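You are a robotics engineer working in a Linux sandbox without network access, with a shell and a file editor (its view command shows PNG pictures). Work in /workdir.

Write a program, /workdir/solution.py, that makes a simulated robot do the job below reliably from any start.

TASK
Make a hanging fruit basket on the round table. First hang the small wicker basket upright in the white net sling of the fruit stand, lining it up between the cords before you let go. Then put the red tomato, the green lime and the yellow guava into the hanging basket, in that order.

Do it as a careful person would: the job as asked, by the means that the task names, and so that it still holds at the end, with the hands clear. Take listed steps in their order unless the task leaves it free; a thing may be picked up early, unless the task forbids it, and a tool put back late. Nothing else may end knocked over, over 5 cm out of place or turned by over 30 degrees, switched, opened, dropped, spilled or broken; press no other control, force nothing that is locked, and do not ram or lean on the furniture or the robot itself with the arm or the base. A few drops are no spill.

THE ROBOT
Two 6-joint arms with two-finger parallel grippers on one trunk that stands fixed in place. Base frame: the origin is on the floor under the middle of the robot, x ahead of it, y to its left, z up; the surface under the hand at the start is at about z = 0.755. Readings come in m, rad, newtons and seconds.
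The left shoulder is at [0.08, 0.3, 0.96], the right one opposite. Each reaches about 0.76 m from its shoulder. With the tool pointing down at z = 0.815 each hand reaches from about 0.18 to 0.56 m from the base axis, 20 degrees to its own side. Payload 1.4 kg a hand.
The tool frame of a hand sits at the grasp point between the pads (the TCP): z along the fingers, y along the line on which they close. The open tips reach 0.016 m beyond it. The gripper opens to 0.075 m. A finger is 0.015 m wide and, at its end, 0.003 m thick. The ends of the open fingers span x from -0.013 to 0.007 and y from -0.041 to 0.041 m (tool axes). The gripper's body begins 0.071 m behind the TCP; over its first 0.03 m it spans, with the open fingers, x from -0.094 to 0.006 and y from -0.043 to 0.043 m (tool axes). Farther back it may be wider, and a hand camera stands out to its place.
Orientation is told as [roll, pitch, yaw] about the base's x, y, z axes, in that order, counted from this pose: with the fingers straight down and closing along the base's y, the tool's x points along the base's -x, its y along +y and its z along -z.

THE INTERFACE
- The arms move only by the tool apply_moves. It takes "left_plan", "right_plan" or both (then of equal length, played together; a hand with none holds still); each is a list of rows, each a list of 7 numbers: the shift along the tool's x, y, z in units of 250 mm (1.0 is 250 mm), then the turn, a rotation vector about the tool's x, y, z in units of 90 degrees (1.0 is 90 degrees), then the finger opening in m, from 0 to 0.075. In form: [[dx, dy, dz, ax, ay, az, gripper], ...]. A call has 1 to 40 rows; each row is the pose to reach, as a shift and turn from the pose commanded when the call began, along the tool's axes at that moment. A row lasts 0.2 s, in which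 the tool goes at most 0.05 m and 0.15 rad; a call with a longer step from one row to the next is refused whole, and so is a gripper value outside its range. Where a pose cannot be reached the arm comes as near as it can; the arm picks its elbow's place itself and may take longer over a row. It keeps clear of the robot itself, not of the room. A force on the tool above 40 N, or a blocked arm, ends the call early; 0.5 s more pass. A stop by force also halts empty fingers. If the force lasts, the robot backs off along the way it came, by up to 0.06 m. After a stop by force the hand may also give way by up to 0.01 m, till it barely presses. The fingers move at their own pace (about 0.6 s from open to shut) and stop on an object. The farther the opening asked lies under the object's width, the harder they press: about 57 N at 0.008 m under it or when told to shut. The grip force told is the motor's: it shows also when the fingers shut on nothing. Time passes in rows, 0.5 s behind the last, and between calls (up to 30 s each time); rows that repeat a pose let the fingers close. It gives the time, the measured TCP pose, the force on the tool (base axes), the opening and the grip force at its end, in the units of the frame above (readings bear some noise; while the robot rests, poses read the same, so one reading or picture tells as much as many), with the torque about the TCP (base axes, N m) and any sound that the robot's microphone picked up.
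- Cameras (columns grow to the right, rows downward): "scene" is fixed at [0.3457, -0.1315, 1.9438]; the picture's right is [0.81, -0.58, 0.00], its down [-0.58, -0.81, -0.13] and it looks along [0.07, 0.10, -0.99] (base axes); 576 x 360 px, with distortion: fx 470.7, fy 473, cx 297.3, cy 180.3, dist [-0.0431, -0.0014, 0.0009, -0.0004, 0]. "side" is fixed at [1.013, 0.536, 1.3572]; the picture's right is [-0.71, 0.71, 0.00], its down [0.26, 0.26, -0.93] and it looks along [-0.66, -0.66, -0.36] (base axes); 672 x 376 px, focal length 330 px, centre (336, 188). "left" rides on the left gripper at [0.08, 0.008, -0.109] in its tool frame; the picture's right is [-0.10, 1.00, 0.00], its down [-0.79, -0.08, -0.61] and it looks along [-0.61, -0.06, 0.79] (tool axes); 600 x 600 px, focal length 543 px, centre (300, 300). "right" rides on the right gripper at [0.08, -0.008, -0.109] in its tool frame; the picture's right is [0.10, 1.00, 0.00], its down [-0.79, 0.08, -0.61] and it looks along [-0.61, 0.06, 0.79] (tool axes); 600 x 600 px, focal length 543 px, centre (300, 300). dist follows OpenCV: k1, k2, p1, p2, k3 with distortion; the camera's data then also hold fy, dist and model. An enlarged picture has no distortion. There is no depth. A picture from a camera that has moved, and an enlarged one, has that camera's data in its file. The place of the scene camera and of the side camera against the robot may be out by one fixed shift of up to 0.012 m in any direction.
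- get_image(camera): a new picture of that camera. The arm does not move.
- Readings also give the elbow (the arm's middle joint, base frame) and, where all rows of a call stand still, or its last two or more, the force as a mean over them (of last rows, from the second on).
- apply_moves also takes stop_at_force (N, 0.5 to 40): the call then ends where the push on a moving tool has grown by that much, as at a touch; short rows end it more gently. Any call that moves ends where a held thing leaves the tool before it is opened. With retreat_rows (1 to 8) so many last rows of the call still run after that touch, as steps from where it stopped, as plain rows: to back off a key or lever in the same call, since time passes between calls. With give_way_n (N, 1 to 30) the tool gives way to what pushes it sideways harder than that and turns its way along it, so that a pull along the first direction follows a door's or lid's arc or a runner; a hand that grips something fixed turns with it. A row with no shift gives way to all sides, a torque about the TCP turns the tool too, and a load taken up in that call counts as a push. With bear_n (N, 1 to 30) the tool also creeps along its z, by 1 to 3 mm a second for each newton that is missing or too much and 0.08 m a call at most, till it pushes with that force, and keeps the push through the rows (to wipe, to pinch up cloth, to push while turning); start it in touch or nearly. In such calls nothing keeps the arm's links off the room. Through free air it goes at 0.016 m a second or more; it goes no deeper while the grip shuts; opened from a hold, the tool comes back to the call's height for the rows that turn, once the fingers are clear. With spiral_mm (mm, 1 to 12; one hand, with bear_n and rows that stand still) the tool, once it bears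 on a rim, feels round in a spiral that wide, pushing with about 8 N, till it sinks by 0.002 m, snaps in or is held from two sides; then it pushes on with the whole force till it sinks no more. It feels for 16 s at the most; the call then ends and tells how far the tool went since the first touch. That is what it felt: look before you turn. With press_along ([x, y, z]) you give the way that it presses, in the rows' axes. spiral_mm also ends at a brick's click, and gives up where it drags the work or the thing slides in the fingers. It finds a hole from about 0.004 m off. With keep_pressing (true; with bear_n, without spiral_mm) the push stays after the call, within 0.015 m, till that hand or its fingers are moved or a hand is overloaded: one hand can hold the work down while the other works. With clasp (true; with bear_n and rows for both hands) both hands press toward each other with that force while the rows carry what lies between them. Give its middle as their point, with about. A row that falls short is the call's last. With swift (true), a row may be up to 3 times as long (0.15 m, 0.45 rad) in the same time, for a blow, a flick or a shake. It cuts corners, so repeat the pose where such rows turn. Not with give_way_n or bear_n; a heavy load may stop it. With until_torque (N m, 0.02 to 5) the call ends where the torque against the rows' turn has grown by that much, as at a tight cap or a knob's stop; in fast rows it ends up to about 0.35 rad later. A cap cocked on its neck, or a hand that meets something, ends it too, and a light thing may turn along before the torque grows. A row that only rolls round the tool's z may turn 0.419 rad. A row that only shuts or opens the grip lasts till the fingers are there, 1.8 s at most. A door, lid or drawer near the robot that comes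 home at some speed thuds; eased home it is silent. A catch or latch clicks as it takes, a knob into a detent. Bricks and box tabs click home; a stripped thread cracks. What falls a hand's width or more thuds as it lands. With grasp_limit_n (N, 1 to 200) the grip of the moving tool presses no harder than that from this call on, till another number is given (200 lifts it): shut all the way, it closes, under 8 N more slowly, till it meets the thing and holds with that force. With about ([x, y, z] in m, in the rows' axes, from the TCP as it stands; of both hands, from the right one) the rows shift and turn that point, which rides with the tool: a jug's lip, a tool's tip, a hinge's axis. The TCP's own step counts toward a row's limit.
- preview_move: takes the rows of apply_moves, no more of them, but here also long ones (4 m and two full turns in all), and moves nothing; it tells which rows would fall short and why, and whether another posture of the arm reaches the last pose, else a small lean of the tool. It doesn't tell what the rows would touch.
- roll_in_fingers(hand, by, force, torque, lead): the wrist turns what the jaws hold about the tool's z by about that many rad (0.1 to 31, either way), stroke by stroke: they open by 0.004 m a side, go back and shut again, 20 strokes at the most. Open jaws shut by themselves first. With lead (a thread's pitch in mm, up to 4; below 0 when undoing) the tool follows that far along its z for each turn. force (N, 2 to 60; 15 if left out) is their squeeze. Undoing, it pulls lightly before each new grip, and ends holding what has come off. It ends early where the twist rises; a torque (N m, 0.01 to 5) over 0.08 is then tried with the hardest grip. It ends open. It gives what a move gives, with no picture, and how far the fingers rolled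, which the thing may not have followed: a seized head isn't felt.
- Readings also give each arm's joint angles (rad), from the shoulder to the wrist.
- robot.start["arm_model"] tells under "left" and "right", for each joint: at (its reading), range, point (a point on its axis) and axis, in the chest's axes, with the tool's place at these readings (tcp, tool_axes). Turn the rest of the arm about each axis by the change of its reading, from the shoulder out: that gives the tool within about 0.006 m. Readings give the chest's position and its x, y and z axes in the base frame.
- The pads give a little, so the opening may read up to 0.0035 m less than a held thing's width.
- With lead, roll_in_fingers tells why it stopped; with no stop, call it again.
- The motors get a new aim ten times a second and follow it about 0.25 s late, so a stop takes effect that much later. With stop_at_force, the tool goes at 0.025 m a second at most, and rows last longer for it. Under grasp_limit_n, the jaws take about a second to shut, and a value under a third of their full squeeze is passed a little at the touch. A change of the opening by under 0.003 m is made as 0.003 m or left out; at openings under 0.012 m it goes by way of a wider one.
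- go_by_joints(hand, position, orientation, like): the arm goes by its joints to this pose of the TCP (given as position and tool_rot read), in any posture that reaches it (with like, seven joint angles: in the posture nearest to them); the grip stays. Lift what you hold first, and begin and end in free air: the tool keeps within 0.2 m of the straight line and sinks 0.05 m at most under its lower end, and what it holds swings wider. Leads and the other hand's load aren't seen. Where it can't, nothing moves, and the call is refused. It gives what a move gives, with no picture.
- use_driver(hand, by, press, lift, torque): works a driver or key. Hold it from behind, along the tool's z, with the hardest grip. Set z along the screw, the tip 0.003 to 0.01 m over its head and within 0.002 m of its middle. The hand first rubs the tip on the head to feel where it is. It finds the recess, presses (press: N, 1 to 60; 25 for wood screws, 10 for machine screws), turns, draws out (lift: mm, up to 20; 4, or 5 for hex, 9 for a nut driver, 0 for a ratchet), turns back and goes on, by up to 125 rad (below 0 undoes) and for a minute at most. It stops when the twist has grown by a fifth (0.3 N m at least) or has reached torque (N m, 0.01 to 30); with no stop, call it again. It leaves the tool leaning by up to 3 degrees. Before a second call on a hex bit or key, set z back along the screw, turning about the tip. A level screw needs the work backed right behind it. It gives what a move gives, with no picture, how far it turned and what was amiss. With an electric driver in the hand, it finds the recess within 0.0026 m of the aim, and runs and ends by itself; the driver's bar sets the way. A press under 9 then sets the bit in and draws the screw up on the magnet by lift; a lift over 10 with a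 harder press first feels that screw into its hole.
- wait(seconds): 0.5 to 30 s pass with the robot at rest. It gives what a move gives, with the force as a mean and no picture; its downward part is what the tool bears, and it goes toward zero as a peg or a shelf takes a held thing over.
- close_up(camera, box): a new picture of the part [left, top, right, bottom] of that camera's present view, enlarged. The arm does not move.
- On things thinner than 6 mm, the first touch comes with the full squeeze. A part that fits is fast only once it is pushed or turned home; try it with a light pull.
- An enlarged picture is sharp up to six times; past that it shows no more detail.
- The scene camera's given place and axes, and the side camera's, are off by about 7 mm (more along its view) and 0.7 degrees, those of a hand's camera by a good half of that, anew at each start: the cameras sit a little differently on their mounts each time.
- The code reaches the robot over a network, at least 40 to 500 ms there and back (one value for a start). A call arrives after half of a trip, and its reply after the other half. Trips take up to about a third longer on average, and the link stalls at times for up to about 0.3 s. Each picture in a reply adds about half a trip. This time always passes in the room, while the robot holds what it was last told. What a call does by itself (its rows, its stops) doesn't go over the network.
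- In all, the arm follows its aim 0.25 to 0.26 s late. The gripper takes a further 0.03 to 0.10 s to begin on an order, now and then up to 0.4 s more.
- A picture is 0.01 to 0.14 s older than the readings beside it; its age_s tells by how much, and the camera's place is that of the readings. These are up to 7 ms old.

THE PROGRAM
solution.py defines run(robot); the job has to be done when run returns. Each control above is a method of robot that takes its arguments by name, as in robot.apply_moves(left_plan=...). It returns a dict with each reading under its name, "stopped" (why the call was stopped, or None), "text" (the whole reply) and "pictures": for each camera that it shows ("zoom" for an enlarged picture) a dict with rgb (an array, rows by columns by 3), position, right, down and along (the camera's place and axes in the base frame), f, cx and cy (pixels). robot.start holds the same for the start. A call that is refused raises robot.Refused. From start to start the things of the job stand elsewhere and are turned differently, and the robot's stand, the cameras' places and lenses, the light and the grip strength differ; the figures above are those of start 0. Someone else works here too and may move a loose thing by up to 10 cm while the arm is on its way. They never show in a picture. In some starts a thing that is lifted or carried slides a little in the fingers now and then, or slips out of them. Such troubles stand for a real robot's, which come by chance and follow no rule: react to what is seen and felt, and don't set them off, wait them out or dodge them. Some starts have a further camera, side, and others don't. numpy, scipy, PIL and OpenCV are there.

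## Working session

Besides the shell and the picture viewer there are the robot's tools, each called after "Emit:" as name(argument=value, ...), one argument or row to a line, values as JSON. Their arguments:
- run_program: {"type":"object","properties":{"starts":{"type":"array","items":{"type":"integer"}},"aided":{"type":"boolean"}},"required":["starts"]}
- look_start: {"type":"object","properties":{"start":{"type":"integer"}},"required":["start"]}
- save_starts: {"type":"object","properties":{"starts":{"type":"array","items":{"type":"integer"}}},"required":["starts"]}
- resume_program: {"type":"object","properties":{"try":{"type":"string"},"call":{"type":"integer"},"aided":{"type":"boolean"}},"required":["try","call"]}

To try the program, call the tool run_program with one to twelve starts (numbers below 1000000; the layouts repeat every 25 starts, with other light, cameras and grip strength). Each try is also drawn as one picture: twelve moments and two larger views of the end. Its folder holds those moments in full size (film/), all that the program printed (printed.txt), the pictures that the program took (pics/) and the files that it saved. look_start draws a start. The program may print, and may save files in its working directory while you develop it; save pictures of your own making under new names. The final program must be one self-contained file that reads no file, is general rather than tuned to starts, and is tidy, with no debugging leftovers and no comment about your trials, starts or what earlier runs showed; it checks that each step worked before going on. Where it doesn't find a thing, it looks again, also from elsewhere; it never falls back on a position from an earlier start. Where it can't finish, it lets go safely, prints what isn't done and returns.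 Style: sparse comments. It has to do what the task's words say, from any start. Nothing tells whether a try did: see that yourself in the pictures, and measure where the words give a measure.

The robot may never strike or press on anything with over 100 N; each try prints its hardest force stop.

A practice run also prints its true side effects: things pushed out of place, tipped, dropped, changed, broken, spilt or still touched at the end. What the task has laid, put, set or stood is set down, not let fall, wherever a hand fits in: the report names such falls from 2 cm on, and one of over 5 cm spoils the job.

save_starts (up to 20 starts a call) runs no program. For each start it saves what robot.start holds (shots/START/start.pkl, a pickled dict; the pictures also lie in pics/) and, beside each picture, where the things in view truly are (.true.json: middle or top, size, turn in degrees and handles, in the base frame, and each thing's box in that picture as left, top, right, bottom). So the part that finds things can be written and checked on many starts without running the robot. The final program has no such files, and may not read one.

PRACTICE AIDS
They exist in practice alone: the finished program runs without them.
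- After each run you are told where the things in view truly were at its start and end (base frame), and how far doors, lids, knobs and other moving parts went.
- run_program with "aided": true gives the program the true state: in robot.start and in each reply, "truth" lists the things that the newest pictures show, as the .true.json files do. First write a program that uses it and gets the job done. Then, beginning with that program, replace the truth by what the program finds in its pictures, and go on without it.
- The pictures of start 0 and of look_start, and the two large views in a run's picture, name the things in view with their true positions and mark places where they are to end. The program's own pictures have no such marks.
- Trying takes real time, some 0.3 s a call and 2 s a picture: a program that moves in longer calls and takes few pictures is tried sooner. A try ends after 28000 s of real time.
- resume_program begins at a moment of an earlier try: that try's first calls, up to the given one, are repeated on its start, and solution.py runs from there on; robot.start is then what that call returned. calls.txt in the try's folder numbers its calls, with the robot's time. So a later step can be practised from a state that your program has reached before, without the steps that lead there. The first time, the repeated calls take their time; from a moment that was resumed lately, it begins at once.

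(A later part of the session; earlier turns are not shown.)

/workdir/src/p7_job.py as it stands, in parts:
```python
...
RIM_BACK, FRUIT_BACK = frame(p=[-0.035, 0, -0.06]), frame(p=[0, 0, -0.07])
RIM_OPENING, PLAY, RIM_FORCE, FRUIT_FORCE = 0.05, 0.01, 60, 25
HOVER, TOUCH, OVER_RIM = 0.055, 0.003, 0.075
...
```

```bash
cd /workdir && sed -i 's/RIM_OPENING, PLAY, RIM_FORCE, FRUIT_FORCE = 0.05, 0.01, 60, 25/RIM_OPENING, PLAY, RIM_FORCE, FRUIT_FORCE = 0.05, 0.01, 60, 6/' src/p7_job.py && wc src/* && cat build.sh && cat src/p1_geom.py src/p2*.py
```

```text
   65   191  3320 src/base0.py
   20    38  1242 src/base1.py
   20    32   844 src/e1.py
   36    68  2124 src/e2.py
   50    91  2609 src/e3.py
   10    18   612 src/e4.py
   13    34   894 src/e5.py
   10    32   386 src/e6.py
   27    62  1515 src/e7.py
  200   997  7305 src/p1_geom.py
  183  1186  9662 src/p2_vision.py
  150  1004  7759 src/p3_find.py
  228  1349 11557 src/p4_arms.py
  124   785  6413 src/p5_room.py
  187  1008  9189 src/p6_see.py
  370  1952 18148 src/p7_job.py
   91   728  5981 src/z_log.py
 1784  9575 89560 total
#!/bin/bash
cd /workdir; if [ "$1" = final ]; then cat src/p[0-9]*.py > solution.py; else (cat src/p[0-9]*.py; echo "_FAULTS = \"${2:-dict()}\""; cat src/z_log.py) > solution.py; fi
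python -c "import ast;ast.parse(open('/workdir/solution.py').read())"
"""Hangs the wicker basket in the stand's sling, then puts the tomato, lime and guava into it."""
import contextlib
import itertools

import cv2
import numpy as np
from scipy.optimize import least_squares
from scipy.spatial import cKDTree
from scipy.spatial.transform import Rotation

UP = np.array([0.0, 0.0, 1.0])
DOWNWARD = np.diag([-1.0, 1.0, -1.0])
TABLE_Z = 0.755
SIDES = {"left": 1, "right": -1}
OPEN = 0.075
rad = np.radians
norm = np.linalg.norm
inv = np.linalg.inv


class Setback(Exception):
    """A step did not work."""


# ---------------------------------------------------------------- poses (4 x 4, or stacks of them)

def unit(v):
    return v / np.maximum(norm(v, axis=-1, keepdims=True), 1e-12)


def turn(vector):
    return Rotation.from_rotvec(vector).as_matrix()


def turn_of(R):
    return Rotation.from_matrix(R).as_rotvec()


def frame(R=np.eye(3), p=np.zeros(3)):
    R, p = np.asarray(R, float), np.asarray(p, float)
    T = np.zeros(np.broadcast_shapes(R.shape[:-2], p.shape[:-1]) + (4, 4))
    T[..., :3, :3], T[..., :3, 3], T[..., 3, 3] = R, p, 1
    return T


def apply(T, points):
    points = np.asarray(points, float)
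    if points.ndim == 1:
        return T[..., :3, :3] @ points + T[..., :3, 3]
    return points @ np.swapaxes(T[..., :3, :3], -1, -2) + T[..., None, :3, 3]


def shifted(T, by):
    return frame(T[..., :3, :3], T[..., :3, 3] + by)


def nudged(T, twist, pivot):
    """T turned about the pivot and shifted; twist is (shift, rotation vector)."""
    R = turn(twist[3:])
    return frame(R, pivot - R @ pivot + twist[:3]) @ T


def upright(p, yaw):
    return frame(turn(np.multiply.outer(yaw, UP)), p)


def yaw_of(T):
    return np.arctan2(T[1, 0], T[0, 0])


def tilt_of(T):
    return np.arccos(np.clip(T[2, 2], -1, 1))


def apart(A, B):
    """Distance and angle between two poses."""
    return norm((A - B)[:3, 3]), norm(turn_of(A[:3, :3] @ B[:3, :3].T))


def aim(heading, pitch, lean=0.0):
    """Tool axes: from straight down, pitched forward toward the heading and leaning sideways."""
    angles = np.stack(np.broadcast_arrays(heading, lean, -np.asarray(pitch)), -1)
    return Rotation.from_euler("ZXY", angles).as_matrix() @ DOWNWARD


def line(A, B, step, step_turn):
    """Poses from A (left out) to B in equal steps."""
    d, w = B[:3, 3] - A[:3, 3], turn_of(B[:3, :3] @ A[:3, :3].T)
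    n = int(np.ceil(max(norm(d) / step, norm(w) / step_turn, 1)))
    k = np.arange(1, n + 1)[:, None] / n
    return frame(turn(k * w) @ A[:3, :3], A[:3, 3] + k * d)


def grid(*axes):
    return [a.ravel() for a in np.meshgrid(*axes, indexing="ij")]


def patch(reach, step, z=0.0):
    """Points that fill a level disc."""
    x, y = grid(*[np.arange(-reach, reach + step / 2, step)] * 2)
    return np.c_[x, y, np.full(len(x), z)][np.hypot(x, y) < reach + step / 8]


# ---------------------------------------------------------------- shapes of the things

def ring(radius, z, n):
    t = np.arange(n) * 2 * np.pi / n
    return np.c_[radius * np.cos(t), radius * np.sin(t), np.full(n, z)]


def round_way(points):
    return unit(np.cross(UP, points))


def bars(parts):
    """Points, directions and radii along bent bars, each given as corners, radius and spacing."""
    rows = []
    for corners, radius, step in parts:
        for a, b in itertools.pairwise(np.array(corners, float)):
            n = max(1, round(norm(b - a) / step))
            rows += [[*(a + (b - a) * (k + 0.5) / n), *unit(b - a), radius] for k in range(n)]
    rows = np.array(rows)
    return rows[:, :3], rows[:, 3:6], rows[:, 6]


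def sling_cord(half_width, sag):
    t = np.linspace(0, 1, 7)
    belly = 4 * t * (1 - t)
    return np.c_[-0.0358 + 0.2347 * t, half_width * belly, 0.3506 - 0.1095 * t - sag * belly]


def stand_bars():
    """The stand's cords and poles; x runs from post to tip."""
    net = np.array([sling_cord(w, s) for w, s in
                    ((-0.055, 0.0748), (-0.0278, 0.1195), (0, 0.1345), (0.0278, 0.1195), (0.055, 0.0748))])
    parts = [(net[0], 0.0049, 0.012), (net[4], 0.0049, 0.012)]
    parts += [(cord[1:-1], 0.0026, 0.02) for cord in net[1:4]]
    parts += [(half[:, k], 0.0026, 0.02) for half in (net[:2], net[3:]) for k in range(1, 6)]
    parts += [([[-0.0561, 0, 0.03], [-0.0446, 0, 0.143], [-0.0369, 0, 0.253], [-0.0341, 0, 0.36]], 0.008, 0.018),
              ([[-0.0379, 0, 0.0967], [0.0214, 0, 0.0794], [0.1307, 0, 0.1145], net[0, 6]], 0.007, 0.018)]
    return bars(parts)


STAND_BARS = stand_bars()
STAND_Z = TABLE_Z + 0.004
BASE_RADIUS, BASE_HEIGHT = 0.084, 0.0165
SEAT = np.array([0.112, 0.0, 0.2315])

RIM_R, RIM_Z, RIM_TUBE = 0.0849, 0.063, 0.0043
FOOT_R, FLOOR_R, FLOOR_Z = 0.064, 0.058, 0.004
WALL_LEAN = rad(19)

# Length and width.
FRUIT = {"tomato": (0.069, 0.045), "lime": (0.047, 0.0435), "guava": (0.05, 0.0445)}
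# The egg that fits each fruit's outline: three diameters, and how it narrows toward one end.
EGGS = {"tomato": (0.0638, 0.0436, 0.043, 0.16), "lime": (0.0457, 0.0427, 0.0416, 0.08),
        "guava": (0.0474, 0.0416, 0.0455, 0.2)}


def stand_outline(eye):
    base = ring(BASE_RADIUS, BASE_HEIGHT, 28)
    return [np.concatenate(pair) for pair in zip(STAND_BARS, (base, round_way(base), np.zeros(28)))]


def basket_outline(eye):
    """The rim, and what shows of floor, foot and wall to an eye given in the basket's frame."""
    def through_opening(points):
        at = points + (eye - points) * ((RIM_Z - points[:, 2]) / (eye[2] - points[:, 2]))[:, None]
        return np.hypot(at[:, 0], at[:, 1]) / RIM_R if eye[2] > RIM_Z else np.full(len(points), 9.0)

    def facing(points):
        outward = np.cos(WALL_LEAN) * unit(points * [1, 1, 0]) - np.sin(WALL_LEAN) * UP
        return (outward * unit(eye - points)).sum(1)

    rim, floor, foot = ring(RIM_R, RIM_Z, 56), ring(FLOOR_R, FLOOR_Z, 36), ring(FOOT_R, 0, 36)
    shown = [(rim, round_way(rim), (facing(rim) > 0) | (eye[2] > RIM_Z), RIM_TUBE),
             (floor, round_way(floor), through_opening(floor) < 0.9, 0.0),
             (foot, round_way(foot), (facing(foot) > 0.1) & (through_opening(foot) > 1.1), 0.0)]
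    low, high = ring(FOOT_R, 0, 180), ring(RIM_R, RIM_Z, 180)
    front = facing(low) > 0
    for k in np.flatnonzero(front != np.roll(front, 1)):
        points = low[k] + np.outer(np.linspace(0.1, 0.8, 6), high[k] - low[k])
        shown.append((points, np.tile(unit(high[k] - low[k]), (6, 1)), through_opening(points) > 1.1, 0.0))
    return [np.concatenate(part) for part in
            zip(*[(p[keep], d[keep], np.full(keep.sum(), r)) for p, d, keep, r in shown])]


def finger_outline(eye):
    """The edges of the open fingers that their own camera sees, in the tool frame."""
    inner = [[-0.0434, 0.0386, -0.0305], [-0.0171, 0.0371, 0.0007], [-0.0049, 0.0372, 0.0145]]
    outer = [[0.006, 0.0391, 0.0184], [0.0066, 0.0443, -0.0131], [0.0076, 0.056, -0.0436]]
    return bars([(np.multiply(edge, [1, sign, 1]), 0.0, 0.003) for edge in (inner, outer) for sign in (1, -1)])


def finger(opening, sign, levels):
    """Corners of slices through one finger, in the tool frame."""
    inner = opening / 2
    return np.array([[x, sign * y, 0.016 - 0.074 * t]
                     for t in levels for x in (0.005, -0.008 - 0.077 * t)
                     for y in (inner, inner + 0.003 + 0.027 * t)])


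# ---------------------------------------------------------------- pictures

class View:
    """One picture without distortion, with its camera's pose (axes: right, down, along)."""

    def __init__(self, picture):
        rgb = np.ascontiguousarray(picture["rgb"])
        self.f, self.centre = picture["f"], np.array([picture["cx"], picture["cy"]]) - 0.5
        if picture.get("dist") is not None:
            lens = np.array([[self.f, 0, self.centre[0]], [0, picture.get("fy", self.f), self.centre[1]], [0, 0, 1]])
            ideal = lens.copy()
            ideal[1, 1] = self.f
            rgb = cv2.undistort(rgb, lens, np.array(picture["dist"], float), None, ideal)
        self.rgb = cv2.GaussianBlur(rgb.astype(np.float32), (0, 0), 0.7)
        self.hsv = cv2.cvtColor(self.rgb / 255, cv2.COLOR_RGB2HSV)
        axes = np.array([picture["right"], picture["down"], picture["along"]], float).T
        self.pose = frame(turn(turn_of(axes)), picture["position"])
        self.free = np.ones(rgb.shape[:2], np.uint8)
        self.size = np.array(rgb.shape[1::-1])
        self._edges = {}

    @property
    def eye(self):
        return self.pose[:3, 3]

    def project(self, points):
        local = (np.asarray(points) - self.eye) @ self.pose[:3, :3]
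        depth = np.maximum(local[..., 2], 0.01)
        return self.centre + self.f * local[..., :2] / depth[..., None], depth

    def ray(self, pixel):
        flat = (np.asarray(pixel, float) - self.centre) / self.f
        return unit(np.concatenate([flat, np.ones_like(flat[..., :1])], -1) @ self.pose[:3, :3].T)

    def on_level(self, pixel, z):
        ray = self.ray(pixel)
        return self.eye + ray * ((z - self.eye[2]) / np.minimum(ray[..., 2], -1e-3))[..., None]

    def sample(self, image, pixels):
        flat = np.clip(pixels, -9, 9999).astype(np.float32).reshape(len(pixels), -1, 2)
        values = cv2.remap(image, flat[..., 0], flat[..., 1], cv2.INTER_LINEAR)
        return values.reshape(pixels.shape[:-1] + image.shape[2:])

    def shows(self, pixels):
        return (self.sample(self.free, pixels) > 0) & (pixels > 3).all(-1) & (pixels < self.size - 4).all(-1)

    def cover(self, points, grow):
        """Marks the part of the picture that a convex thing hides."""
        hull = cv2.convexHull(np.clip(self.project(points)[0], -4000, 4000).astype(np.int32))
        cv2.fillConvexPoly(self.free, hull, 0)
        cv2.polylines(self.free, [hull], True, 0, 2 * grow)
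        self._edges = {}

    def cover_gripper(self, tool, opening):
        for sign in (1, -1):
            self.cover(apply(tool, finger(opening, sign, (0, 1))), 12)
        self.cover(apply(tool, list(itertools.product((-0.094, 0.006), (-0.07, 0.07), (-0.056, -0.09)))), 12)

    def edges(self, blur):
        """For eight directions, how clearly an edge faces that way."""
        if not self._edges:
            gx, gy = (cv2.Sobel(self.rgb, -1, *order, scale=1 / 8) for order in ((1, 0), (0, 1)))
            x, y = np.meshgrid(np.arange(-5, 6), np.arange(-5, 6))
            maps = []
            for c, s in zip(np.cos(np.arange(8) * np.pi / 8), np.sin(np.arange(8) * np.pi / 8)):
                streak = np.exp(-(x * c + y * s) ** 2 / 0.7 - (y * c - x * s) ** 2 / 18)
                maps.append(norm(cv2.filter2D(gx * c + gy * s, -1, streak / streak.sum()), axis=2))
            maps = np.array(maps, np.float32)
            top = maps.max(0) + 1e-3
            maps = (maps / top) ** 6 * top / (top + 6)
            self._edges[0] = (maps - maps.mean(0)) * self.free
        if blur not in self._edges:
            maps = np.array([cv2.GaussianBlur(m, (0, 0), blur) for m in self._edges[0]])
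            maps[:, [0, -1]] = maps[:, :, [0, -1]] = 0
            self._edges[blur] = maps
        return self._edges[blur]


# ---------------------------------------------------------------- fitting an outline to pictures

class Outline:
    """A thing's outline as one view should show it, and how it moves with the thing's twist."""

    def __init__(self, view, shape, pose, pivot):
        points, directions, radii = shape(apply(inv(pose), view.eye))
        points, directions = apply(pose, points), directions @ pose[:3, :3].T
        self.view = view
        self.pixels, depth = view.project(points)
        self.along = unit(view.project(points + 1e-4 * directions)[0] - self.pixels)
        self.across = self.along[:, ::-1] * [-1, 1]
        self.half = radii * view.f / depth
        moves = [np.broadcast_to(e, points.shape) for e in np.eye(3)] + [np.cross(e, points - pivot) for e in np.eye(3)]
        self.motion = np.stack([(view.project(points + 1e-5 * m)[0] - self.pixels) / 1e-5 for m in moves], -1)
        self.slope = np.einsum("ni,nij->nj", self.across, self.motion)
        self.shown = view.shows(self.pixels)

    def support(self, twists, blur):
        maps = self.view.edges(blur)
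        width, height = self.view.size
        facing = np.round(np.arctan2(self.across[:, 1], self.across[:, 0]) * 8 / np.pi).astype(np.int32) % 8
        total = np.zeros(len(twists))
        for start in range(0, len(twists), 4000):
            chunk = twists[start:start + 4000].astype(np.float32)
            x, y = (chunk @ self.motion[:, k].T.astype(np.float32) for k in (0, 1))
            for sign in (1, -1):
                at = (self.pixels + sign * self.half[:, None] * self.across + 0.5).astype(np.float32)
                column = np.clip(x + at[:, 0], 0, width - 1).astype(np.int32)
                row = np.clip(y + at[:, 1], 0, height - 1).astype(np.int32)
                total[start:start + 4000] += maps.take((facing * height + row) * width + column).sum(1) / 2
        return total

    def match(self, window):
        """Offset of the best edge, or pair of edges for a cord, from each point; and its strength."""
        span = int(window + min(self.half.max(), 40) + 3)
        offsets = np.arange(-2 * span, 2 * span + 1) / 2
        strip = self.pixels[:, None] + self.across[:, None] * offsets[:, None]
        colours = np.mean([self.view.sample(self.view.rgb, strip + k * self.along[:, None])
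                           for k in (-3, -1.5, 0, 1.5, 3)], 0)
        rise = norm(np.gradient(colours, axis=1), axis=2) * 2
        near = cv2.dilate(rise, np.ones((1, 7), np.uint8))
        edge = (rise / (near + 1e-3)) ** 4 * rise / (rise + 6) * self.view.shows(strip)
        edge = cv2.GaussianBlur(edge, (7, 1), 1.2) * 1.2
        middle = np.flatnonzero(np.abs(offsets) <= window)
        gap = np.round(2 * np.minimum(self.half, 40)).astype(int)[:, None]
        first, second = (np.take_along_axis(edge, middle + sign * gap, 1) for sign in (-1, 1))
        score = 0.7 * np.sqrt(first * second) + 0.15 * (first + second)
        weight = (score * np.exp(-(offsets[middle] / window) ** 2)) ** 6 + 1e-12
        weight *= np.abs(np.arange(len(middle)) - weight.argmax(1)[:, None]) <= 3
        weight /= weight.sum(1, keepdims=True)
        return weight @ offsets[middle], (weight * score).sum(1) * self.shown


def doubt(pivot, shift, twist, about=None):
    """Covariance of a twist about the pivot, for errors in place and in turn about another point."""
    lever = np.zeros(3) if about is None else pivot - about
    mix = np.eye(6)
    mix[:3, 3:] = np.cross(np.eye(3), lever).T
    return mix @ np.diag(np.r_[np.ones(3) * shift, np.ones(3) * twist] ** 2) @ mix.T


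def polish(views, shape, guess, pivot, spread, twist):
    stiff = inv(spread)
    for window in (7, 6, 5, 4, 3, 3, 3):
        pose = nudged(guess, twist, pivot)
        outlines = [Outline(view, shape, pose, pivot + twist[:3]) for view in views]
        offset, strength = map(np.concatenate, zip(*[o.match(window) for o in outlines]))
        slope = np.concatenate([o.slope for o in outlines])
        step = np.zeros(6)
        for _ in range(4):
            weight = 0.5 * strength ** 2 / (1 + ((offset - slope @ step) / (window / 3)) ** 2) ** 2
            step = np.linalg.solve(stiff + (slope.T * weight) @ slope, (slope.T * weight) @ offset - stiff @ twist)
        twist = twist + step
    hit = strength * np.exp(-((offset - slope @ step) / 1.5) ** 2)
    shown = sum(o.shown.sum() for o in outlines)
    return twist, hit.sum() - 0.15 * shown - 0.5 * twist @ stiff @ twist, hit.sum() / max(shown, 30)


def fit(views, shape, guess, pivot, spread, samples=20000):
    """The pose near the guess whose outline lies best on the pictures' edges, and how well (0 to 1)."""
    random = np.random.default_rng(0)
    outlines = [Outline(view, shape, guess, pivot) for view in views]
    slope = np.concatenate([o.slope[o.shown] for o in outlines])
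    if len(slope) < 20:
        return guess, 0.0
    stiff, pixel = inv(spread), slope.T @ slope / len(slope)
    twists = random.standard_normal((samples, 6)) @ np.linalg.cholesky(spread).T * 1.2
    for blur, keep in ((4, 200), (3, 150), (2, 100), (1.5, 0)):
        score = sum(o.support(twists, blur) for o in outlines)
        score -= 0.15 * np.einsum("ni,ij,nj->n", twists, stiff, twists)
        twists = twists[np.argsort(-score)]
        if keep:
            jitter = np.linalg.cholesky(inv(4 * stiff + pixel * 3 / blur ** 2))
            twists = np.repeat(twists[:keep], 25, 0) + random.standard_normal((25 * keep, 6)) @ jitter.T
    results = []
    for _ in range(4):
        if len(twists):
            results.append(polish(views, shape, guess, pivot, spread, twists[0]))
            away = twists - twists[0]
            twists = twists[np.einsum("ni,ij,nj->n", away, pixel, away) > 9]
    twist, _, quality = max(results, key=lambda result: result[1])
    return nudged(guess, twist, pivot), quality
```

```bash
cd /workdir && cat src/p7_job.py
```

```text
# ---------------------------------------------------------------- the job

STEPS = ["basket", *FRUIT]
RIM_BACK, FRUIT_BACK = frame(p=[-0.035, 0, -0.06]), frame(p=[0, 0, -0.07])
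RIM_OPENING, PLAY, RIM_FORCE, FRUIT_FORCE = 0.05, 0.01, 60, 6
HOVER, TOUCH, OVER_RIM = 0.055, 0.003, 0.075
BETWEEN_ARMS = np.array([0.38, -0.05])
FRUIT_GRIP = frame(p=[0.003, 0, -0.003])


def rim_grip(slant):
    """The tool's pose in the basket's frame, with one finger on either side of the wall."""
    outward = np.array([np.cos(WALL_LEAN), 0, -np.sin(WALL_LEAN)])
    down = np.array([-np.sin(WALL_LEAN), 0, -np.cos(WALL_LEAN)])
    along = np.cos(slant) * down - np.sin(slant) * np.array([0, 1, 0])
    return frame(np.c_[np.cross(outward, along), outward, along], [RIM_R - 0.0015, 0, RIM_Z] + 0.037 * np.cos(slant) * down)


def spins(step):
    return upright(np.zeros(3), rad(np.arange(0, 360, step)))


def bearing(pose):
    """Heading and pitch of a tool pose."""
    return np.arctan2(-pose[0, 1], pose[1, 1]), np.arccos(-pose[2, 2])


def change(arm, poses):
    """How far the hand would have to turn for each pose."""
    return norm(poses[:, :3, :3] - arm.pose[:3, :3], axis=(1, 2))


class Job(Survey):
    def __init__(self, robot):
        super().__init__(robot)
        self.done, self.sources = [], {}
        self.last_arm, self.hangings = self.arms[1], 0

    @property
    def holder(self):
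        return next((arm for arm in self.arms if arm.load), None)

    def grasp(self, arm, name, force):
        opening = arm.grip
        arm.close(force)
        if arm.opening > HELD_WIDTH[name][1]:  # the tips may rest on something
            arm.nudge(shifted(arm.pose, 0.005 * UP))
            arm.close(force)
        if not arm.holds_well(name):
            arm.open(opening)
            raise Setback(f"the fingers missed the {name}")
        if not self.aloft(name):
            self.sources[name] = self.things[name]
        arm.load = name, inv(arm.pose) @ self.things.pop(name)
        arm.way_out = shifted(arm.pose, HOVER * UP)
        arm.leave()

    def release(self, arm):
        name, in_hand = arm.load
        self.things[name] = arm.pose @ in_hand
        if name == "basket":
            arm.way_out = arm.pose @ RIM_BACK
        arm.open(0.04 if name == "basket" else arm.opening + PLAY)
        arm.leave()
        arm.grip = OPEN

    # ------------------------------------------------------------ the basket

    def hanging_poses(self, arm, in_hand):
        """Tool poses that seat the basket, turned every way, and how good each is."""
        poses = self.seat @ spins(7.5) @ inv(in_hand)
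        ways = poses, shifted(poses, HOVER * UP), poses @ RIM_BACK
        return poses, np.min([self.clearance(arm, way, RIM_OPENING, basket=1) for way in ways], 0)

    def plan_rim_grip(self):
        basket, options = self.things["basket"], []
        for arm, slant in itertools.product(self.arms, rad([42, 35, 49, 55, 60])):
            poses = basket @ spins(7.5) @ rim_grip(slant)
            room = np.min([self.clearance(arm, way, RIM_OPENING, basket=1, table=0.015)
                           for way in (poses, poses @ RIM_BACK, shifted(poses, HOVER * UP))], 0).clip(None, 0.035)
            roll = arm.body(poses, RIM_OPENING)[0][:, 5]
            at_sling = self.hanging_poses(arm, inv(rim_grip(slant)))[1].max().clip(0, 0.032)
            score = room + 2 * at_sling - 0.004 * np.abs(roll) - 0.02 * abs(slant - rad(42)) + 0.005 * SIDES[arm.side]
            score[room < 0.008] = -1
            options.append((score.max(), arm, inv(basket) @ poses[score.argmax()]))
        return options[best([option[0] for option in options], -0.5, "take the basket")][1:]

    def regard_basket(self, arm, shift, twist):
        basket = self.things["basket"]
        pivot = apply(basket, BASKET_MIDDLE)
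        spread = doubt(pivot, shift, twist, arm.pose[:3, 3]) + doubt(pivot, 0.002, 0.01)
        seen, quality = fit([arm.look()], basket_outline, basket, pivot, spread)
        if quality < CLEAR_FIT:
            raise Setback("the basket is not where it was")
        self.things["basket"] = seen

    def take_basket(self):
        for arm in self.arms:
            if not arm.known:
                self.watch(arm)
        arm, grip = self.plan_rim_grip()
        if arm.side == "right":
            self.park(self.other(arm))
        arm.grip, basket = RIM_OPENING, self.things["basket"]
        self.face(arm, apply(basket, BASKET_MIDDLE), 0.29, bearing(basket @ grip)[0], rad(30))
        self.regard_basket(arm, 0.007, 0.03)
        self.travel(arm, self.things["basket"] @ grip @ RIM_BACK)
        arm.settle(self.things["basket"] @ grip @ RIM_BACK, 0.004)
        self.regard_basket(arm, 0.003, 0.012)
        arm.way_out = arm.pose
        arm.settle(self.things["basket"] @ grip, 0.003)
        self.grasp(arm, "basket", RIM_FORCE)

    def held_offset(self, arm):
        """Measures the held basket at the sling; gives its offset from the seat, and its tilt."""
        arm.rest()
        basket = self.measure_basket(self.sling_views([self.other(arm)]), arm.pose @ arm.load[1])
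        if basket is None:
            raise Setback("the basket is not to be seen at the sling")
        arm.load = "basket", inv(arm.pose) @ basket
        return (basket - self.seat)[:3, 3], tilt_of(basket)

    def line_up(self, arm, height, within):
        """Brings the held basket upright and midway between the cords, that high over its seat."""
        for attempt in range(5):
            yaw = yaw_of(arm.pose @ arm.load[1])
            arm.settle(upright(self.seat[:3, 3] + height * UP, yaw) @ inv(arm.load[1]), 0.0015, 2)
            offset, tilt = self.held_offset(arm)
            if max(norm(offset[:2]) / within, tilt / rad(2.5)) < 1 + 0.4 * attempt:
                return offset
        raise Setback("the basket would not line up between the cords")

    def hang_basket(self, arm):
        self.sling_views([])
        self.face_sling(self.other(arm))
        for attempt in range(3):
            poses, room = self.hanging_poses(arm, arm.load[1])
            score = room - 0.002 * np.abs(arm.body(poses, 0)[0][:, 5]) - 0.01 * attempt * change(arm, poses)
            above = shifted(poses[best(score, -0.005, "hang the basket")], HOVER * UP)
            self.travel(arm, above)
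            arm.settle(above, 0.004)
            self.align(self.other(arm))
            offset, tilt = self.held_offset(arm)
            if norm(offset[:2]) < 0.02 and tilt < rad(10):
                break
        arm.way_out = arm.pose
        self.line_up(arm, 0.032, 0.005)
        offset = self.line_up(arm, 0.015, 0.002)
        for attempt in range(3):
            arm.nudge(shifted(arm.pose, TOUCH * UP - offset * [attempt == 0, attempt == 0, 1]), 0.005)
            offset, tilt = self.held_offset(arm)
            if offset[2] < TOUCH + 0.003:
                break
        if norm(offset[:2]) > 0.007 or offset[2] > 0.012 or tilt > rad(8):
            raise Setback("the basket does not sit between the cords")
        self.release(arm)
        self.last_arm, self.hangings = self.other(arm), self.hangings + 1

    # ------------------------------------------------------------ the fruit

    def plan_fruit_grip(self, name, arms):
        fruit, options = self.things[name], []
        length, width = FRUIT[name]
        heading, pitch, lean = grid(rad(np.arange(-180, 180, 7.5)), rad([0, 10, 20, 30, 37, 44]), rad([-10, 0, 10]))
        askew = np.abs(np.sin(heading - yaw_of(fruit))) * (length - width)
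        poses = frame(aim(heading, pitch, lean), fruit[:3, 3]) @ FRUIT_GRIP
        for arm, opening in itertools.product(arms, (OPEN, 0.066)):
            room = np.min([self.clearance(arm, way, opening, **{name: 1}, table=0.03)
                           for way in (poses, poses @ FRUIT_BACK)], 0).clip(None, 0.025)
            roll = arm.body(poses, opening)[0][:, 5]
            score = (room - 1.2 * askew - 0.04 * np.abs(lean) - 0.012 * np.abs(pitch - rad(22)) - 0.002 * np.abs(roll)
                     - 0.5 * (OPEN - opening) - 0.01 * change(arm, poses) * (len(arms) == 1)
                     + 0.1 * SIDES[arm.side] * np.clip(self.seat[1, 3] - 0.1, -0.2, 0.2))
            options.append((score.max(), arm, opening, poses[score.argmax()]))
        return options[best([option[0] for option in options], -0.04, f"take the {name}")][1:]

    def take_fruit(self, name):
        arm, opening, grip = self.plan_fruit_grip(name, self.arms)
        self.park(self.other(arm))
        if not arm.known:
            self.watch(arm)
        for _ in range(3):
            arm.grip = opening
            self.travel(arm, grip @ FRUIT_BACK)
            self.regard_lying(arm, name, 0.1)
            arm, opening, grip = self.plan_fruit_grip(name, [arm])
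            if max(apart(grip @ FRUIT_BACK, arm.pose) / np.array([0.025, 0.3])) < 1:
                break
        else:
            raise Setback(f"the hand does not get over the {name}")
        arm.grip = opening
        arm.settle(grip @ frame(p=[0, 0, -0.05]), 0.003, 2)
        arm.way_out = arm.pose @ frame(p=[0, 0, -0.02])
        self.regard_lying(arm, name, 0.012)
        grip = frame(grip[:3, :3], self.things[name][:3, 3]) @ FRUIT_GRIP
        arm.nudge(grip @ frame(p=[0, 0, -0.012]))
        arm.settle(grip, 0.003, 2)
        self.grasp(arm, name, FRUIT_FORCE)

    def before_basket(self, poses):
        """Poses with the same axes from which the hand's camera has the whole rim in view."""
        ahead = unit(poses[..., :3, :3] @ [-0.08, 0, 0.109] * [1, 1, 0])
        return frame(poses[..., :3, :3], apply(self.things["basket"], RIM_Z * UP) + 0.055 * UP - 0.085 * ahead)

    def rate_laying(self, arm, options):
        """Tool poses for options (heading, pitch, lean, x, y, drop), rated by room, depth and what they leave free."""
        (name, in_hand), basket = arm.load, self.things["basket"]
        radius, inside = FRUIT[name][1] / 2, list(filter(self.aloft, FRUIT))
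        others = np.vstack([placed(inv(basket) @ self.things[each], SHAPES[each]) for each in inside] + [balls([[1, 0, 0]], 0)])
        axes = basket[:3, :3].T @ aim(*options.T[:3])
        poses = frame(axes, options[:, 3:] * [1, 1, 0] + (FLOOR_Z + radius) * UP - axes @ in_hand[:3, 3])
        fruit = placed(poses @ in_hand, SHAPES[name])
        beside, touch = norm(fruit[:, :, None, :2] - others[:, :2], axis=-1), radius + others[:, 3] - 0.001
        on_others = np.where(beside < touch, others[:, 2] + np.sqrt(np.maximum(touch ** 2 - beside ** 2, 0)), 0).max(-1)
        on_wall = FLOOR_Z + ((norm(fruit[..., :2], axis=-1) - FLOOR_R) * np.cos(WALL_LEAN) + radius + 0.003) / np.sin(WALL_LEAN)
        raised = (np.maximum(on_others, on_wall).clip(FLOOR_Z + radius) - fruit[..., 2]).max(1) + options[:, 5]
        poses = basket @ shifted(poses, np.outer(raised, UP))
        room = self.clearance(arm, poses, arm.opening + PLAY, basket=0.006, stand=-0.002, **{each: 0.014 for each in inside})
        room = np.min([room, self.clearance(arm, self.before_basket(poses), arm.opening, arm.load) - 0.002,
                       0.014 + arm.body(shifted(poses, OVER_RIM * UP), OPEN)[1]], 0)
        score = room.clip(None, 0.019) + room.clip(None, 0.013) - 0.35 * raised
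        spots, to_come = ring(0.03, 0, 16)[:, :2], len(FRUIT) - len(inside) - 1
        if to_come:
            free = np.minimum(norm(fruit[:, :, None, :2] - spots, axis=-1).min(1), norm(others[:, None, :2] - spots, axis=-1).min(0))
            spare = free if to_come == 1 else np.minimum(free, np.roll(free, 4, 1))
            score += 0.5 * (spare.max(1).clip(None, 0.05) - 0.05)
        return poses, score

    def plan_laying(self, arm, steady):
        random = np.random.default_rng(0)
        low, high = np.array([[-2, 0.4, -0.42, -0.036, -0.036, 0.005], [2, 1, 0.42, 0.036, 0.036, 0.01]])
        options = random.uniform(low, high, (8000, 6))
        for spread in (0.08, 0.04, 0.02, 0):
            poses, score = self.rate_laying(arm, options)
            score -= steady * change(arm, poses)
            kept = options[np.argsort(-score)[:40]]
            options = np.vstack([kept, np.repeat(kept, 30, 0) + spread * (high - low) * random.standard_normal((1200, 6))]).clip(low, high)
        return poses[best(score, -0.005, f"lay the {arm.load[0]} in the basket")]

    def lay_fruit(self, arm):
        self.park(self.other(arm))
        self.travel(arm, self.before_basket(self.plan_laying(arm, 0)))
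        basket = self.things["basket"]
        rim, view = apply(basket, RIM_Z * UP), self.regard_held(arm)
        seen, quality = fit([view], basket_outline, basket, rim, doubt(rim, 0.009, [0.03, 0.03, 0.01]), 80000)
        if quality < CLEAR_FIT:
            raise Setback("the basket is not to be seen in the sling")
        arm.correct(frame(p=rim - apply(seen, RIM_Z * UP)), rim, 5e-4, 9)
        for _ in range(3):
            goal, in_hand = self.plan_laying(arm, 0.006), arm.load[1]
            self.travel(arm, shifted(goal, OVER_RIM * UP))
            arm.settle(shifted(goal, OVER_RIM * UP), 0.003)
            self.regard_held(arm)
            if apart(in_hand, arm.load[1])[0] < 0.005:
                break
        arm.way_out = arm.pose
        arm.settle(shifted(goal, 0.025 * UP), 0.002, 2)
        arm.nudge(shifted(goal, 0.008 * UP), 0.008)
        arm.nudge(goal, 0.005)
        self.release(arm)
        self.last_arm = arm

    # ------------------------------------------------------------ the course of the work

    def take_stock(self):
        """Sees how far the job has got; gives the name of the thing to take next, or None."""
        if "stand" not in self.things:
            self.locate_stand()
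            self.spot_fruit(self.cameras[0].look(np.array([0.45, 0.0, 0.78]), 0.33), FRUIT)
        for camera in self.cameras:
            if not camera.known:
                self.align(camera)
        if "basket" in self.sources:
            self.park(self.other(self.last_arm))
            self.watch(self.last_arm)
            basket = self.basket_in_sling(self.last_arm)
            if basket is not None:
                self.things["basket"] = basket
                return self.stock_in_sling()
        self.done = []
        for name in filter(self.aloft, STEPS):
            del self.things[name]
        self.locate_basket()
        return "basket"

    def stock_in_sling(self):
        basket = self.things["basket"]
        shown = self.look_inside([name for name in FRUIT if name in self.sources])
        if len(shown) < len(FRUIT):
            self.spot_fruit(self.cameras[0].look(np.array([0.45, 0.0, 0.78]), 0.33), [name for name in FRUIT if name not in shown])
        inside = [name for name in FRUIT if self.aloft(name)]
        askew = max(tilt_of(basket) / rad(9), abs(apply(inv(self.seat), basket[:3, 3])[1]) / 0.009)
        self.done = ["basket"] * bool(askew < 2) + inside
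        if askew > 1 and not inside and self.hangings < 3:
            return "basket"
        name = next((name for name in FRUIT if name not in inside), None)
        if name and name not in self.things:
            self.locate_fruit(name)
        return name

    def advance(self):
        """Does the next open step; tells whether there was one."""
        if not self.holder:
            name = self.take_stock()
            if name is None:
                return False
            self.take_basket() if name == "basket" else self.take_fruit(name)
        arm = self.holder
        self.hang_basket(arm) if arm.load[0] == "basket" else self.lay_fruit(arm)
        return True

    def put_back(self, arm, toward):
        """Sets the held thing down on a free spot among the things' places."""
        name, in_hand = arm.load
        source, corners = self.sources[name][:3, 3], {**self.things, **self.sources}.values()
        shares = np.random.default_rng(0).dirichlet(np.full(len(corners), 0.4), 120)
        places = np.vstack([source, shares @ [[*pose[:2, 3], source[2]] for pose in corners]]) + 0.004 * UP
        poses = (frame(p=places)[:, None] @ spins(15)).reshape(-1, 4, 4) @ inv(in_hand)
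        ways = poses, shifted(poses, HOVER * UP)
        room = np.min([self.clearance(arm, way, arm.opening + 0.03, arm.load, table=0.03) for way in ways], 0)
        away = norm((poses @ in_hand)[:, :2, 3] - toward[:2], axis=1)
        score = np.where(room > 0.003, room.clip(None, 0.022) - 0.06 * away - 0.002 * change(arm, poses), -1)
        goal = poses[best(score, -0.5, f"put the {name} back")]
        self.travel(arm, shifted(goal, HOVER * UP))
        arm.way_out = arm.pose
        arm.settle(shifted(goal, 0.015 * UP))
        arm.nudge(goal, 0.005)
        self.release(arm)

    def recover(self, let_go):
        for arm in self.arms:
            if arm.load and not arm.holds(arm.load[0]):
                arm.load = None
            arm.leave()
            if not arm.load:
                if arm.opening < OPEN - 0.005:
                    arm.open(OPEN)
                continue
            if arm.load[0] == "basket":
                self.regard_carried(arm)
            if let_go:
                self.put_back(arm, BETWEEN_ARMS)
            elif not arm.holds_well(arm.load[0]) and arm.pose[2, 3] < self.seat[2, 3]:
                self.put_back(arm, arm.pose[:3, 3])


def run(robot):
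    job, troubles, stuck = Job(robot), (Setback, robot.Refused), 0
    for _ in range(18):
        try:
            if not job.advance():
                break
            stuck = 0
        except troubles as trouble:
            print(f"Setback: {trouble}.")
            stuck += 1
            if stuck > 6:
                break
            with contextlib.suppress(*troubles):
                job.recover(let_go=stuck % 3 == 0)
    for _ in range(3):
        with contextlib.suppress(*troubles):
            job.recover(let_go=True)
            for arm in job.arms:
                job.park(arm)
            break
    missing = [name for name in STEPS if name not in job.done]
    print(f"Not done: {', '.join(missing)}." if missing else "The basket hangs in the sling with all three fruit in it.")
```

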